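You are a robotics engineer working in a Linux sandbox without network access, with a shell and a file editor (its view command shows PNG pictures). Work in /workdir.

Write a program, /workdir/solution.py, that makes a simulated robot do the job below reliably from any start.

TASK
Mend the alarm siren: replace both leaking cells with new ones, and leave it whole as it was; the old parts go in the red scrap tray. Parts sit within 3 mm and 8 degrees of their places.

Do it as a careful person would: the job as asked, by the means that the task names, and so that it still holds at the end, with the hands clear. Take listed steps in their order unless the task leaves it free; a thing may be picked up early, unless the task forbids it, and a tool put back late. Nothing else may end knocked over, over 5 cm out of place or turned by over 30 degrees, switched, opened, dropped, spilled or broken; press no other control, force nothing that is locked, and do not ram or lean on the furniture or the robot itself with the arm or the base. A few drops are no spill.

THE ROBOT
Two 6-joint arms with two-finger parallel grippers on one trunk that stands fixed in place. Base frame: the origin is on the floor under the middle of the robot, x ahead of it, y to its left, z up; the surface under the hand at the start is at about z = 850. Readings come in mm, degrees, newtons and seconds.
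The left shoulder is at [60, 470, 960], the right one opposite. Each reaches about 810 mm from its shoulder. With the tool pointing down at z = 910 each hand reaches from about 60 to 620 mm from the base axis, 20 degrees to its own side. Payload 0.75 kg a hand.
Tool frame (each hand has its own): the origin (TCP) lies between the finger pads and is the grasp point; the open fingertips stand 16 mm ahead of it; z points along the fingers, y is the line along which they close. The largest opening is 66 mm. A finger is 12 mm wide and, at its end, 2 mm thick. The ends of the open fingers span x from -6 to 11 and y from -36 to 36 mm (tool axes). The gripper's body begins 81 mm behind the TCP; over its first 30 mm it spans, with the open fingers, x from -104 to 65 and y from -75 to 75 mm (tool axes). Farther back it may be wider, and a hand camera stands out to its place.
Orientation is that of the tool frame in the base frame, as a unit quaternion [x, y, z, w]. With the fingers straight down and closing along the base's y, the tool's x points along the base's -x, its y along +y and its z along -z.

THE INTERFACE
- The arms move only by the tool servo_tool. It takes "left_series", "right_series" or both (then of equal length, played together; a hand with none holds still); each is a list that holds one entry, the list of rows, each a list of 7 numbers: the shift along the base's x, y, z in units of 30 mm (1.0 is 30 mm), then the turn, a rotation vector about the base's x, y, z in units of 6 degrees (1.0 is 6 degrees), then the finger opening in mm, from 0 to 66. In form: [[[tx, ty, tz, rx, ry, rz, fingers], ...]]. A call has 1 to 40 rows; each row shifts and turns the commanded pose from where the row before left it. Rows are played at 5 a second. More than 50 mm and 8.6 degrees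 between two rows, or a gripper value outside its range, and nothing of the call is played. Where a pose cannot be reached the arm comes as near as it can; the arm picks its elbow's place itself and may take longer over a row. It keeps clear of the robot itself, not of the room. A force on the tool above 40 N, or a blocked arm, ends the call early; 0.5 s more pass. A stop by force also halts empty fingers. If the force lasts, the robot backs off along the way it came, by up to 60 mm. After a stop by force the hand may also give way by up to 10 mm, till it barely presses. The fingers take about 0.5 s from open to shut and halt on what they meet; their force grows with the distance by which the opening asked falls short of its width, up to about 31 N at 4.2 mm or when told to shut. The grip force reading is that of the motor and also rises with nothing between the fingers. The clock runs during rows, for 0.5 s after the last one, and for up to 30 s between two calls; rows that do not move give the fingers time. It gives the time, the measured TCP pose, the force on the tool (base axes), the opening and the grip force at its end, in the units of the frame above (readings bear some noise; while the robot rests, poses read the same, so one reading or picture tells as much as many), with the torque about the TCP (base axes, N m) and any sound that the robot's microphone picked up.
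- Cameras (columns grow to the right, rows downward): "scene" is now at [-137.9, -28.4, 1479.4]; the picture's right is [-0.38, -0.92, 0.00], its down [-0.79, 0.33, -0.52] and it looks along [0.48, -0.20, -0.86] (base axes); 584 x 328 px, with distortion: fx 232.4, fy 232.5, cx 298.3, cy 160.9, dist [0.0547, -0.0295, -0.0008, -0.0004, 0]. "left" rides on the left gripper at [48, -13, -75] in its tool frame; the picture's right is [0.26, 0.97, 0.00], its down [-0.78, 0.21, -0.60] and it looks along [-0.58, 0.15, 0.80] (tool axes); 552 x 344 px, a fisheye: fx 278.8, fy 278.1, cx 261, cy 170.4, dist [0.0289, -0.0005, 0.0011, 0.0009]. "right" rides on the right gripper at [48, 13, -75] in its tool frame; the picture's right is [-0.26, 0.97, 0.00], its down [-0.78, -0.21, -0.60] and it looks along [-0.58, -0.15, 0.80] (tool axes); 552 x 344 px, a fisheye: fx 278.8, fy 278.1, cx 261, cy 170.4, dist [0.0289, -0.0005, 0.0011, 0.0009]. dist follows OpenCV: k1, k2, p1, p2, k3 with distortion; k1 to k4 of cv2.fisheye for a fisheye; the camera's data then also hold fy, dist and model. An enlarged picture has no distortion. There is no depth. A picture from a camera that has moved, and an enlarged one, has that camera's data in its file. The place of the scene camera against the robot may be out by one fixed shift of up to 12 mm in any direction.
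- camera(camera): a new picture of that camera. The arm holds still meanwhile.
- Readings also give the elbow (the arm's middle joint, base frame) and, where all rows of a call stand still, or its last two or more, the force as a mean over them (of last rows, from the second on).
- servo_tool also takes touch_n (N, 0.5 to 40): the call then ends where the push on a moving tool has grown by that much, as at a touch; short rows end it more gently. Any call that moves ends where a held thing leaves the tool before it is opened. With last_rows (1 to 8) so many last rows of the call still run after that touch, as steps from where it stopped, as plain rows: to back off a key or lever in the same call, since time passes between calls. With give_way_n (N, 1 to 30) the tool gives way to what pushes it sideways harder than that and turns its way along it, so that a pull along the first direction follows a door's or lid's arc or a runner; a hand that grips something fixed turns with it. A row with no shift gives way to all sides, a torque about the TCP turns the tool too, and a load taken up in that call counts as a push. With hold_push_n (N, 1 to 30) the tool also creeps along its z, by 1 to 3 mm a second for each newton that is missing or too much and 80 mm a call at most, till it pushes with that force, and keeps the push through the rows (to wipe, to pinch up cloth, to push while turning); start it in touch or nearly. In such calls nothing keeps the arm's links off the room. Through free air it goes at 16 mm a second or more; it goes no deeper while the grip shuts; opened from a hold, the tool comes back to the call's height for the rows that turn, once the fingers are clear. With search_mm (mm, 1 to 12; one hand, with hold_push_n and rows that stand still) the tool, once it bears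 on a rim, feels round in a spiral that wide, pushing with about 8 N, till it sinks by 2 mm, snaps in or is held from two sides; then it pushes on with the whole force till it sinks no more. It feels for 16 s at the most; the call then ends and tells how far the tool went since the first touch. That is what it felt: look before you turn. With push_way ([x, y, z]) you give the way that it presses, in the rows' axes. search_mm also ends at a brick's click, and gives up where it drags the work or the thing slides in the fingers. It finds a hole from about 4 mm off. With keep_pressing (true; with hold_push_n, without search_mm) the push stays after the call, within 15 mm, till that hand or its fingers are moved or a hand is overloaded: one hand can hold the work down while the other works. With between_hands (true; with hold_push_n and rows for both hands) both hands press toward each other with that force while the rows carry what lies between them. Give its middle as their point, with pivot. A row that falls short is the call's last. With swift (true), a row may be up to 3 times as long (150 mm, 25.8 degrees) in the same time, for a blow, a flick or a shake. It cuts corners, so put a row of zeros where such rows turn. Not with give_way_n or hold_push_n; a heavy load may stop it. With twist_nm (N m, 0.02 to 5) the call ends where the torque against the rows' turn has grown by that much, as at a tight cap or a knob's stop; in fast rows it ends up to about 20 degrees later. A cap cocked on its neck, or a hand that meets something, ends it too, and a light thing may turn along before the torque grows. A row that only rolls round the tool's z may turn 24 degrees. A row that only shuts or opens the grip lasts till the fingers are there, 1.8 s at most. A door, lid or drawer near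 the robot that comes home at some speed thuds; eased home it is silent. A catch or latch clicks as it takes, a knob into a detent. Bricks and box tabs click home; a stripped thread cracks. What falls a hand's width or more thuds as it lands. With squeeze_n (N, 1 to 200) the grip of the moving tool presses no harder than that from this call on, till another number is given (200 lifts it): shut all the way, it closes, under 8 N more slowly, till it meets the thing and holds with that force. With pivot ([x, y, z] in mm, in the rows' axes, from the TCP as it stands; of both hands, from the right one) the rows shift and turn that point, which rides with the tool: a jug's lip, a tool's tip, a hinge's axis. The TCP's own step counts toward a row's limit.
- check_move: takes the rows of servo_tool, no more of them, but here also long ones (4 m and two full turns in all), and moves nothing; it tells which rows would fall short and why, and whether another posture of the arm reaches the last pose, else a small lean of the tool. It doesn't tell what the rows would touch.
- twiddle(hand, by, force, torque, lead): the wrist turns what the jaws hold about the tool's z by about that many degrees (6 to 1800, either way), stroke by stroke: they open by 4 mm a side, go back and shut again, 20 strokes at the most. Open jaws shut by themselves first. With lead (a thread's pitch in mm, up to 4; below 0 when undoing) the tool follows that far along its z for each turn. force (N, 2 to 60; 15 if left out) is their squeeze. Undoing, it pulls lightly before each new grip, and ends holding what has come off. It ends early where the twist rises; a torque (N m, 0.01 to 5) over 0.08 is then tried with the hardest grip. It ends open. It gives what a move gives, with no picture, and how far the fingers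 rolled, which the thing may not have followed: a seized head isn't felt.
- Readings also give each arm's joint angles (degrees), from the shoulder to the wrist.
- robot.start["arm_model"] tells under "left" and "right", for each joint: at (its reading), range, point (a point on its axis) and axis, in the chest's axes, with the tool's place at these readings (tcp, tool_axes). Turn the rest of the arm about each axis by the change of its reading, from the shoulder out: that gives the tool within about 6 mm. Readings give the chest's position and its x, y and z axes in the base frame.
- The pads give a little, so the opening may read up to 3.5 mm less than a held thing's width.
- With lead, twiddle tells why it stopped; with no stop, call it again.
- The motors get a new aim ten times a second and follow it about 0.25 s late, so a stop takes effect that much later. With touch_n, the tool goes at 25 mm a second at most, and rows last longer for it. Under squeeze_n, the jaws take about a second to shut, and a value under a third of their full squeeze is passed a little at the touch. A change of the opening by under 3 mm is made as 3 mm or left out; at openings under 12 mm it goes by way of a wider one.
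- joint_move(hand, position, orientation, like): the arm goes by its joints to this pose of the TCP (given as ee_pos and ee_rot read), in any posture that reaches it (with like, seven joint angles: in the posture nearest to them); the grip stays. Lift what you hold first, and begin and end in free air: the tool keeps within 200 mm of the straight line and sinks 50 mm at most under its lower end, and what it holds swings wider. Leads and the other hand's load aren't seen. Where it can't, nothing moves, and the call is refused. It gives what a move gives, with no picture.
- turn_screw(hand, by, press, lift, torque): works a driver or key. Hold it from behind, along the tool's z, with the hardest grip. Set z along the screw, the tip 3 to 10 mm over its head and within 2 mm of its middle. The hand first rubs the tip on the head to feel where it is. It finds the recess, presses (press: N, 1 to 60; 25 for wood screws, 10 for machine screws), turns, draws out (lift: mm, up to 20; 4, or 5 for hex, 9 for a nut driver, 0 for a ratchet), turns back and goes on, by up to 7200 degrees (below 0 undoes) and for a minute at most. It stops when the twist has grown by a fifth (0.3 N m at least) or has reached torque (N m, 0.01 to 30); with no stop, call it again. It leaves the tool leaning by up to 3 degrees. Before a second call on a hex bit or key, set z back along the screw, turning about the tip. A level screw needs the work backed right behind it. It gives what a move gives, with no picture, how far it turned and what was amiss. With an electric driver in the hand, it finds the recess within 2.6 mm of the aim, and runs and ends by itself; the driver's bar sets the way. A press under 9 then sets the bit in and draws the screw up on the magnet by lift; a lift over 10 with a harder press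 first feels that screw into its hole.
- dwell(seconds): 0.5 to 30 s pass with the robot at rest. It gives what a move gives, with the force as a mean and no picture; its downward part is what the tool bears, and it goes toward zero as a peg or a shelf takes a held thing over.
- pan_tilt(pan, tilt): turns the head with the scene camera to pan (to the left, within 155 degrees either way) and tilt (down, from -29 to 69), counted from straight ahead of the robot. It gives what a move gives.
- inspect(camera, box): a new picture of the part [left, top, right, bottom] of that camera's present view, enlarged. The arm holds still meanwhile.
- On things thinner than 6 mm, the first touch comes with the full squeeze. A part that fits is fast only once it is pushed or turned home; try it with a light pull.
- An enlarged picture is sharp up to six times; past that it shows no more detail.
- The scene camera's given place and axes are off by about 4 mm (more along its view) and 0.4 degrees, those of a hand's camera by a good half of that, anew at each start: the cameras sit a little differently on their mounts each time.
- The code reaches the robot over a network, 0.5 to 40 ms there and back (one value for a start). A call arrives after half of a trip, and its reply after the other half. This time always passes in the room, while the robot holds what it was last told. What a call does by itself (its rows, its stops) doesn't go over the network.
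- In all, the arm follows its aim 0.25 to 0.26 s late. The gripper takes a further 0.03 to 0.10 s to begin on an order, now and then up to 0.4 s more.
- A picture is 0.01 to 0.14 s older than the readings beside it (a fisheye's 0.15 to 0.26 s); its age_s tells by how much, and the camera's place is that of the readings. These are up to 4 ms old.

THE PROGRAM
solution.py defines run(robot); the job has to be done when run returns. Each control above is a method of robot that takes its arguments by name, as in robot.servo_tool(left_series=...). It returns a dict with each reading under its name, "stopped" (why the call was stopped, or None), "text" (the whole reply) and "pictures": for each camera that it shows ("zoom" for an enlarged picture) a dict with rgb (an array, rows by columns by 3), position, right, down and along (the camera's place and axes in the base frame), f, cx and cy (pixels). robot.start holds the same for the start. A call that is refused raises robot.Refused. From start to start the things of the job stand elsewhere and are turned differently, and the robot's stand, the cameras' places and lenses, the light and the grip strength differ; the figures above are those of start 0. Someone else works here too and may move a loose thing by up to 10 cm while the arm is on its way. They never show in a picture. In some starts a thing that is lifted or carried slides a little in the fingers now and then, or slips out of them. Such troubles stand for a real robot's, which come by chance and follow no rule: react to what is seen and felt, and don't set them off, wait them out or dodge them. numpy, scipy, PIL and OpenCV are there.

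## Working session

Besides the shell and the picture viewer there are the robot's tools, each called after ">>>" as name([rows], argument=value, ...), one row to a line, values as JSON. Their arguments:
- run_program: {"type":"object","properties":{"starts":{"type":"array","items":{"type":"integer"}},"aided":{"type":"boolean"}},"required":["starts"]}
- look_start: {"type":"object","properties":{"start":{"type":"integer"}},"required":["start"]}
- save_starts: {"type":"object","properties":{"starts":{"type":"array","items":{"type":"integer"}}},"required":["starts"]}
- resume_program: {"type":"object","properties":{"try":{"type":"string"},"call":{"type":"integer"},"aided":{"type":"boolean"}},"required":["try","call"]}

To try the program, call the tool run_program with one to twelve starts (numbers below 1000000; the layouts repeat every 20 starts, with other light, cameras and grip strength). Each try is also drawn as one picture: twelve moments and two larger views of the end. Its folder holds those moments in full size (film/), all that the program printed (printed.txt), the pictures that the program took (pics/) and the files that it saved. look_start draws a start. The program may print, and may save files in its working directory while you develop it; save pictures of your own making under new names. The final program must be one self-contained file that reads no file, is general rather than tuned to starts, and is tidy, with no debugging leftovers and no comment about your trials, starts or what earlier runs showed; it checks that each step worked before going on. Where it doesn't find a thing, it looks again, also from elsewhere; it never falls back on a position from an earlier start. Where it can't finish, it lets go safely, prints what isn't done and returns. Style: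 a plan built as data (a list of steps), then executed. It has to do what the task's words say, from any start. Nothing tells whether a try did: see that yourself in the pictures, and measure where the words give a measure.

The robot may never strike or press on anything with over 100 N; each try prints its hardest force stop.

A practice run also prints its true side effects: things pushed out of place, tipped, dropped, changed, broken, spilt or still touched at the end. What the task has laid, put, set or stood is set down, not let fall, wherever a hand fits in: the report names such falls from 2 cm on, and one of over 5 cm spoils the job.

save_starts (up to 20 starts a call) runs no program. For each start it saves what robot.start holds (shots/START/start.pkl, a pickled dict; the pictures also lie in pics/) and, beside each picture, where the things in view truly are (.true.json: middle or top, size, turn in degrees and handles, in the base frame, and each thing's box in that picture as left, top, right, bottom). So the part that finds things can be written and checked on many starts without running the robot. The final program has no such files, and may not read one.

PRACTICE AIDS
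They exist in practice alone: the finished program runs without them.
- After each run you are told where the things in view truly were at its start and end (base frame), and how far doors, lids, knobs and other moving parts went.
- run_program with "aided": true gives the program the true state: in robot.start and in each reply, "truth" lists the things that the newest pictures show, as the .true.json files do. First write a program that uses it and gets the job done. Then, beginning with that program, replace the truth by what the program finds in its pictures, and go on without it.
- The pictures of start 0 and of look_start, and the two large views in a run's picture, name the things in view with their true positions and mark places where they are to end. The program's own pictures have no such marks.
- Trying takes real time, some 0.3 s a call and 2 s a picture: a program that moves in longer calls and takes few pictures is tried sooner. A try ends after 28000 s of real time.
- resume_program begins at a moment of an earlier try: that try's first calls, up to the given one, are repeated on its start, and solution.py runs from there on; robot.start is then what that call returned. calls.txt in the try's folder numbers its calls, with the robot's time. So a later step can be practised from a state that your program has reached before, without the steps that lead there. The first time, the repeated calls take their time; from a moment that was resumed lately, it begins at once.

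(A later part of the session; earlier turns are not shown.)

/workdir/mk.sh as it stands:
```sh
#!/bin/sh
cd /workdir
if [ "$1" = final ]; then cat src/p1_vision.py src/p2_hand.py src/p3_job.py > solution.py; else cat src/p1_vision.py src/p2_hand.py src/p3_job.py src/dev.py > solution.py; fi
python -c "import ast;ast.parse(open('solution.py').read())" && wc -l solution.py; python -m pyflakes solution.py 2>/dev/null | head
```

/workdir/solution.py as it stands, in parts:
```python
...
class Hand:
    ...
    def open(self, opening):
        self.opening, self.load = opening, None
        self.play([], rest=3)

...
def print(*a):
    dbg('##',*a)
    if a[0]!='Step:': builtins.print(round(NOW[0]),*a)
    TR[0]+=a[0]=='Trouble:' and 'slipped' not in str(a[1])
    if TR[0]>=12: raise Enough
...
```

```bash
cd /workdir && sed -n 8,75p runs/028_start6027/dbg.txt | cut -c1-190; grep -n "430.9" runs/019_start206/calls.txt
```

```text
 160.8 v5       mv l tips [-320.   -0.  200.] miss [ 0.5  5.   6.5  0.6 -1.1  0.4] push None F [-0.1 -0.2 -2.1] gap 40.0
 160.8 v6    bench [318.4, -27.0, 863.0] open True siren [-8, -7, -1] cover [-7, 71, -1] tray [-192, 11, -180] old [[10, -21, -1], [-63, -46, 0]] new [[127, 24, -2], [127, -32, -1]]
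 160.8 v6   ## Step: scrap the first leaking cell
 170.6 v6       mv l tips [-63.  -35.   91.1] miss [-2.1 -6.1 -6.4  0.4  4.3 -0.4] push None F [ 2.4 -6.4 -0.1] gap 65.9
 170.6 v7    sight leaking cell (30,) 0.86 [11.8, 1.0, -9.8, 0.0, -0.6, 1.8]
 172.2 v7       mv l tips [-51.2 -47.4  21.7] miss [-1.  -1.   1.6 -0.2  0.1  0.4] push None F [ 0.6 -0.1  1.4] gap 65.9
 173.4 v7       mv l tips [-51.2 -47.4  21.7] miss [-0.1 -1.1 -1.  -0.1 -0.   0.2] push None F [ 0.8 -1.1  1.3] gap 65.9
 173.4 v8    sight leaking cell (0,) 0.93 [-1.3, 1.6, -1.2, -0.0, -0.9, 0.2]
 174.5 v8       mv l tips [-52.4 -45.8  20.5] miss [-1.   0.6 -1.8 -0.2 -0.2  0.4] push None F [ 0.5 -1.7  1.3] gap 65.9
 175.7 v8       mv l tips [-52.4 -45.8  20.5] miss [-1.  -0.3 -1.8 -0.2 -0.1  0.4] push None F [-0.8  3.6 -0.4] gap 65.9
 176.8 v8       mv l tips [-52.4 -45.8  10.5] miss [-0.6 -1.5  2.7 -0.1 -0.  -0.3] push None F [ 0.1 -0.5  1.9] gap 65.9
 177.9 v8       mv l tips [-52.4 -45.8  10.5] miss [ 0.3  3.   1.   0.3 -0.6  0.3] push None F [-0.7  2.9  0.5] gap 65.9
 179.0 v8       mv l tips [-52.4 -45.8  10.5] miss [ 0.5 -1.6  0.4 -0.1 -0.  -0.3] push None F [-0.5  2.5  0.5] gap 65.9
 180.2 v8       mv l tips [-52.4 -45.8  10.5] miss [-0.3 -0.7 -1.  -0.1  0.2 -0.1] push None F [-1.   3.5  0.6] gap 65.9
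 181.3 v8       mv l tips [-52.4 -45.7   5.5] miss [-1.2 -0.3 -1.3  0.  -0.1  0.1] push None F [-0.3  0.3  1.6] gap 65.9
 182.4 v8       mv l tips [-52.4 -45.7   0.5] miss [-0.2  0.2 -0.6 -0.1  0.2  0.1] push None F [-1.6  4.6  0.4] gap 65.9
 183.6 v8       mv l tips [-52.4 -45.7  -3.5] miss [-0.2  0.4  0.5  0.  -0.2  0.4] push None F [-0.4 -0.6  2.4] gap 65.9
 184.9 v8     shut left 48.8 33.3
 186.6 v8       mv l tips [-52.3 -45.1  44.5] miss [ 1.7  1.5 -1.4  0.   0.1 -0.1] push None F [-0.3 -0.4 -2.6] gap 48.8
 186.6 v9    gauge leaking cell [0.15, 0.94] [0.2, 1.2, 0.4, -0.0, -0.4, 0.1]
 188.0 v9       mv l tips [-64.1 -66.6  43.4] miss [-2.1 -0.6 -1.5 -0.1  0.5 -0.2] push None F [ 1.8 -5.3 -0.9] gap 48.8
 189.1 v9       mv l tips [-64.1 -66.6  17.4] miss [-2.1 -1.   1.1 -0.1  0.1  0. ] push None F [0.1 0.  1.4] gap 48.8
 190.2 v9       mv l tips [-64.1 -66.6  17.4] miss [ 0.6 -0.1  0.5  0.  -0.1  0.1] push None F [-1.   4.7  0.1] gap 48.8
 191.6 v9       mv l tips [-64.1 -66.6   8.4] miss [-0.1 -0.6  0.4  0.1 -0.3  0.1] push None F [0.4 0.1 0.8] gap 48.8
 192.7 v9       mv l tips [-64.1 -66.6   3.4] miss [-0.1  0.1  0.5 -0.1 -0.1  0.1] push None F [-0.3  0.8  0.7] gap 48.8
 193.8 v9       mv l tips [-64.1 -66.6   0.4] miss [ 0.3 -1.3 -0.3  0.   0.1 -0.2] push None F [ 0.4 -0.4  1.3] gap 48.8
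 194.9 v9       mv l tips [-64.1 -66.6  -2.6] miss [ 0.1 -0.8  0.6 -0.1  0.1 -0.3] push None F [-0.7  0.7  2.6] gap 48.8
 196.1 v9       mv l tips [-64.1 -66.6  -5.6] miss [ 1.4  0.3  3.2  0.1 -0.4 -0.2] push None F [-1.8 -0.5  8.5] gap 48.8
 201.8 v9       mv l tips [-63.4 -66.1  65. ] miss [ 2.3  1.1 -1.2  0.1 -0.1 -0.2] push None F [ 0.  -0.4 -2.1] gap 58.9
 211.0 v9       mv l tips [-320.   -0.  200.] miss [-1.1  6.1  5.3  3.3 -2.7  2.5] push None F [ 2.4 -1.1  1. ] gap 58.9
 211.0 v10   bench [318.4, -27.0, 863.0] open True siren [-8, -7, -1] cover [-7, 72, -1] tray [-192, 11, -180] old [[10, -21, -1], [-72, -68, -4]] new [[127, 24, -2], [127, -32, -1]]
 211.0 v10  ## Step: scrap the first leaking cell
 215.0 v10      mv l tips [-61.2 -68.3  91.1] miss [-1.9 -6.8 -8.   0.6  1.4 -0.3] push None F [-1.7  3.8 -0.8] gap 65.9
 215.0 v11   sight leaking cell (30,) 0.99 [9.9, 5.7, -8.0, -0.1, 2.8, 2.7]
 216.6 v11      mv l tips [-62.3 -62.5  23.5] miss [ 0.   0.4 -0.8  0.3 -0.1  0.1] push None F [-0.2 -0.6  1.6] gap 23.6
 216.6 v12   sight leaking cell (0,) 0.97 [-0.9, 2.3, 0.0, -0.0, 0.2, -0.1]
 217.8 v12      mv l tips [-63.2 -60.1  23.5] miss [0.  0.5 1.2 0.1 0.1 0.2] push None F [-2.5  3.7  0.4] gap 23.6
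 218.9 v12      mv l tips [-63.2 -60.2  13.5] miss [-0.8  0.3  0.5 -0.1  0.1  0.1] push None F [ 0.2 -0.3  1.9] gap 23.6
 220.0 v12      mv l tips [-63.2 -60.2   8.5] miss [-0.4  0.2  1.2  0.1 -0.2 -0.1] push None F [ 0.2 -0.9  1.7] gap 23.6
 221.3 v12      mv l tips [-63.2 -60.2   3.5] miss [-1.  -0.3 -0.1 -0.1 -0.1 -0.1] push None F [ 0.3 -0.6  1.7] gap 23.6
 222.4 v12      mv l tips [-63.2 -60.2  -0.5] miss [-0.5  0.4  0.4  0.   0.  -0.2] push None F [ 0.6 -0.1  1.5] gap 23.6
 224.0 v12    shut left 13.1 33.1
 225.7 v12      mv l tips [-63.9 -60.9  44.8] miss [ 0.5  0.3 -1.1 -0.2  0.2  0.1] push None F [ 0.2 -0.3 -3. ] gap 13.1
 225.7 v13   gauge leaking cell [0.29, 0.92] [-0.2, -0.9, 0.4, 0.0, -1.1, -0.4]
 227.7 v13      mv l tips [-127.9  -37.1   43.4] miss [ 0.3  0.7  3.5 -0.  -0.5 -0.1] push None F [ 2.4 -4.  -0.7] gap 13.1
 229.6 v13      mv l tips [-192.3  -13.4   43.1] miss [-0.1  0.1  3.   0.5 -0.6  0. ] push None F [ 3.2 -2.8 -0.8] gap 13.1
 229.6 v14   sight tray () 1.0 [-9.0, -3.9, -6.6, 1.6, 1.3, 2.4]
 229.6 v14    error left [-4.98  8.64  6.2   1.35 -1.55 -2.41]
 231.0 v14      mv l tips [-192.3  -13.4   21.1] miss [-1.4 -1.6 -1.6 -0.1  0.4  0.3] push None F [ 0.2 -0.5  1.4] gap 13.0
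 232.1 v14      mv l tips [-192.3  -13.4   21.1] miss [ 0.3 -1.4 -2.  -0.8 -0.1 -0. ] push None F [-2.9  2.3  0.4] gap 13.0
 233.5 v14      mv l tips [-192.3  -13.4   12.1] miss [ 0.6 -1.3 -1.8 -0.3  0.3 -0.1] push None F [0.5 0.1 1.9] gap 13.0
 234.6 v14      mv l tips [-192.3  -13.4    7.1] miss [ 2.2  0.1  2.9 -0.1 -0.6  0.2] push None F [-1.1  0.9  6.8] gap 13.0
 240.1 v14      mv l tips [-189.7  -13.    65.2] miss [ 1.9  1.9  2.1 -0.1 -0.1 -0.2] push None F [ 0.4 -0.2 -2.4] gap 23.0
 242.2 v14      mv l tips [-320.    0.  200.] miss [ 0.6  3.9  2.5  0.2 -1.  -0. ] push None F [ 0.2 -0.3 -2.1] gap 23.0
 242.2 v15   bench [318.4, -27.1, 863.0] open True siren [-8, -7, -1] cover [-7, 71, -1] tray [-195, 12, -180] old [[10, -21, -1], [-202, -16, -175]] new [[127, 24, -2], [127, -32, -2]]
 242.2 v15  ## Step: scrap the second leaking cell
 246.6 v15      mv l tips [ 2.2 -7.4 82. ] miss [ -1.2  -8.6 -10.1   0.1   1.3   0.3] push None F [-2.5  4.4 -0.7] gap 50.0
 246.6 v16   sight open siren (45,) 0.98 [0.4, 1.8, 4.4, -0.4, -0.4, 0.1]
 246.6 v16    error left [-7.3   8.54  1.72  1.78 -1.91 -2.49]
 248.4 v16      mv l tips [-84.2  -6.4  41. ] miss [-0.6  4.   2.5  0.4 -0.4 -0.2] push None F [ 3.1 -3.5 -1. ] gap 50.0
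 249.5 v16      mv l tips [-84.2  -6.4  41. ] miss [ 0.9 -1.8  0.6 -0.1 -0.  -0.2] push None F [ 3.5 -3.2 -1.4] gap 50.0
 250.6 v16      mv l tips [-84.2  -6.4  41. ] miss [-1.8 -0.3 -2.2 -0.4  0.4  0.1] push None F [-0.5  0.   1.5] gap 50.0
 251.8 v16      mv l tips [-84.2  -6.4  41. ] miss [ 0.3 -1.   1.   0.1  0.  -0. ] push None F [ 0.8 -0.4 -2. ] gap 50.0
 251.8 v17   sight open siren (0,) 0.88 [0.5, -0.4, -0.7, -0.2, -0.0, 0.1]
 251.8 v17    error left [-6.94  8.97  2.41  1.8  -2.16 -2.6 ]
 253.2 v17      mv l tips [-84.2  -6.4   7. ] miss [-1.1  0.3 -1.6  0.2 -0.   0.3] push None F [ 0.3 -0.7  1.7] gap 50.0
 254.5 v17    shut left 27.5 33.0
 255.6 v17      mv l tips [-85.3  -6.1   5.1] miss [-0.   0.1 -0.1 -0.1 -0.1 -0.1] push -8 F [ 0.  -0.3 12.1] gap 27.5
327:327 430.9 s servo_tool
328:328 430.9 s inspect
```

View /workdir/runs/028_start6027/film.png

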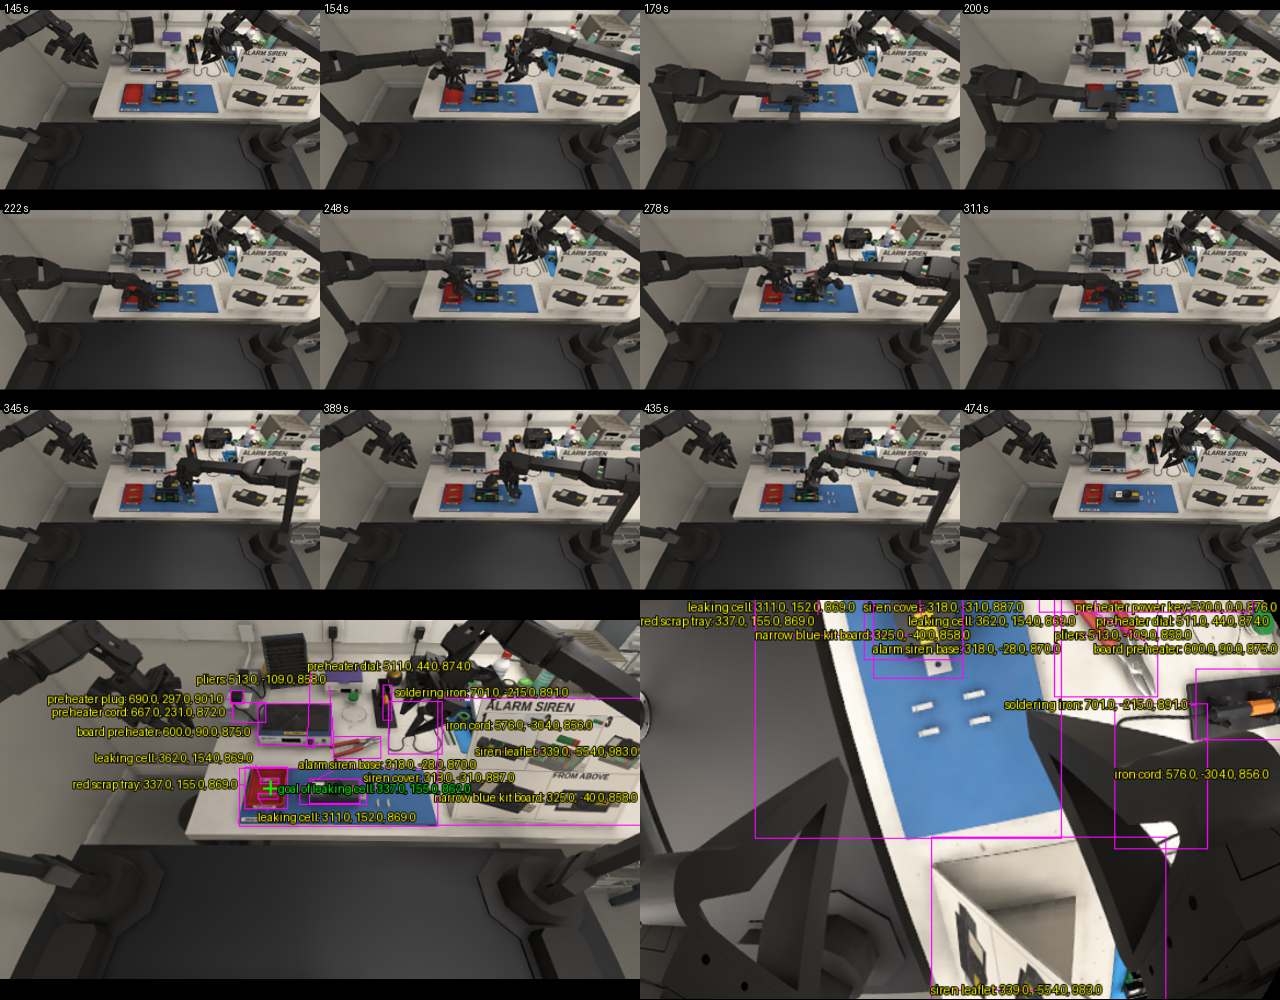

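>>> resume_program(try="019_start206", call=328)

```text
start 206: the program ran to its end; ended at 623 s after 157 calls; force stops 0; side effects: none; picture: runs/029_start206/film.png
truly, at the start (base frame, mm): new green cell middle [292.0, -165.0, 870.0], turned -90.0 degrees; new green cell middle [348.0, -165.0, 870.0], turned -90.0 degrees; siren cover middle [317.0, -30.0, 887.0], turned -90.0 degrees; red scrap tray top [337.0, 155.0, 862.0], turned -90.0 degrees; red scrap tray middle [337.0, 155.0, 869.0], turned -90.0 degrees; alarm siren base middle [317.0, -27.0, 870.0], turned -90.0 degrees; narrow blue kit board middle [325.0, -40.0, 858.0], turned -90.0 degrees; pliers middle [513.0, -109.0, 858.0], turned -70.0 degrees; preheater dial middle [511.0, 44.0, 874.0], turned to 0.0 degrees (shut 0.0, open 240.0); preheater power key middle [520.0, 0.0, 876.0], slid to -0.0 (shut 0.0, open 2.0); iron cord middle [576.0, -304.0, 856.0]; board preheater middle [600.0, 90.0, 875.0], turned -90.0 degrees; siren leaflet middle [350.0, -532.0, 983.0], turned -93.0 degrees; soldering iron middle [701.0, -215.0, 891.0], turned -90.0 degrees; glass dish middle [670.0, -105.0, 857.0], turned -90.0 degrees; flux brush middle [598.0, -402.0, 854.0], turned 2.0 degrees
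truly, at the end (base frame, mm): new green cell middle [297.0, -51.0, 875.0], turned -100.0 degrees; new green cell middle [325.0, -56.0, 875.0], turned -100.0 degrees; siren cover middle [314.0, -36.0, 887.0], turned -100.0 degrees; leaking cell middle [364.0, 154.0, 869.0], turned -89.0 degrees; leaking cell middle [313.0, 156.0, 869.0], turned -89.0 degrees; red scrap tray top [337.0, 155.0, 862.0], turned -90.0 degrees; red scrap tray middle [337.0, 155.0, 869.0], turned -90.0 degrees; narrow blue kit board middle [325.0, -40.0, 858.0], turned -90.0 degrees; alarm siren base middle [314.0, -33.0, 870.0], turned -100.0 degrees; pliers middle [513.0, -109.0, 858.0], turned -70.0 degrees; preheater power key middle [520.0, 0.0, 876.0], slid to -0.0 (shut 0.0, open 2.0); preheater dial middle [511.0, 44.0, 874.0], turned to 0.0 degrees (shut 0.0, open 240.0); iron cord middle [576.0, -304.0, 856.0]; board preheater middle [600.0, 90.0, 875.0], turned -90.0 degrees; siren leaflet middle [350.0, -532.0, 983.0], turned -93.0 degrees; preheater plug middle [690.0, 297.0, 901.0], turned -90.0 degrees
truly, parts that move: preheater dial turns from 0 (shut) to 240 (open) degrees: 0 at the start, 0 to 0 on the way, 0 at the end; preheater power key slides from 0 (shut) to 2 (open) mm: -0 at the start, -0 to -0 on the way, -0 at the end
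623 The siren is mended and the leaking cells are in the tray.
```

```bash
cd /workdir && ./mk.sh final && awk 'length>100{print FILENAME": "FNR": "length}' solution.py; cat > lint.py <<'E'
import symtable,builtins,ast,re
s=open('solution.py').read(); t=symtable.symtable(s,'s','exec')
g={x.get_name() for x in t.get_symbols() if x.is_assigned() or x.is_imported() or x.is_namespace()}
used=set()
def walk(t):
    for x in t.get_symbols():
        if x.is_referenced() and (x.is_global() or t.get_type()=='module'):
            used.add(x.get_name())
            if x.get_name() not in g and not hasattr(builtins,x.get_name()): print('undefined',x.get_name(),t.get_name())
    for c in t.get_children(): walk(c)
walk(t); print('unused globals',g-used)
for n in ast.walk(ast.parse(s)):
    if isinstance(n,ast.FunctionDef) and len(re.findall(r'\b'+n.name+r'\b',s))<2: print('unused def',n.name)
E
python lint.py; cp solution.py final_030.py; rm -rf src_v7; cp -r src src_v7
```

```text
1326 solution.py
unused globals {'run'}
unused def run
```

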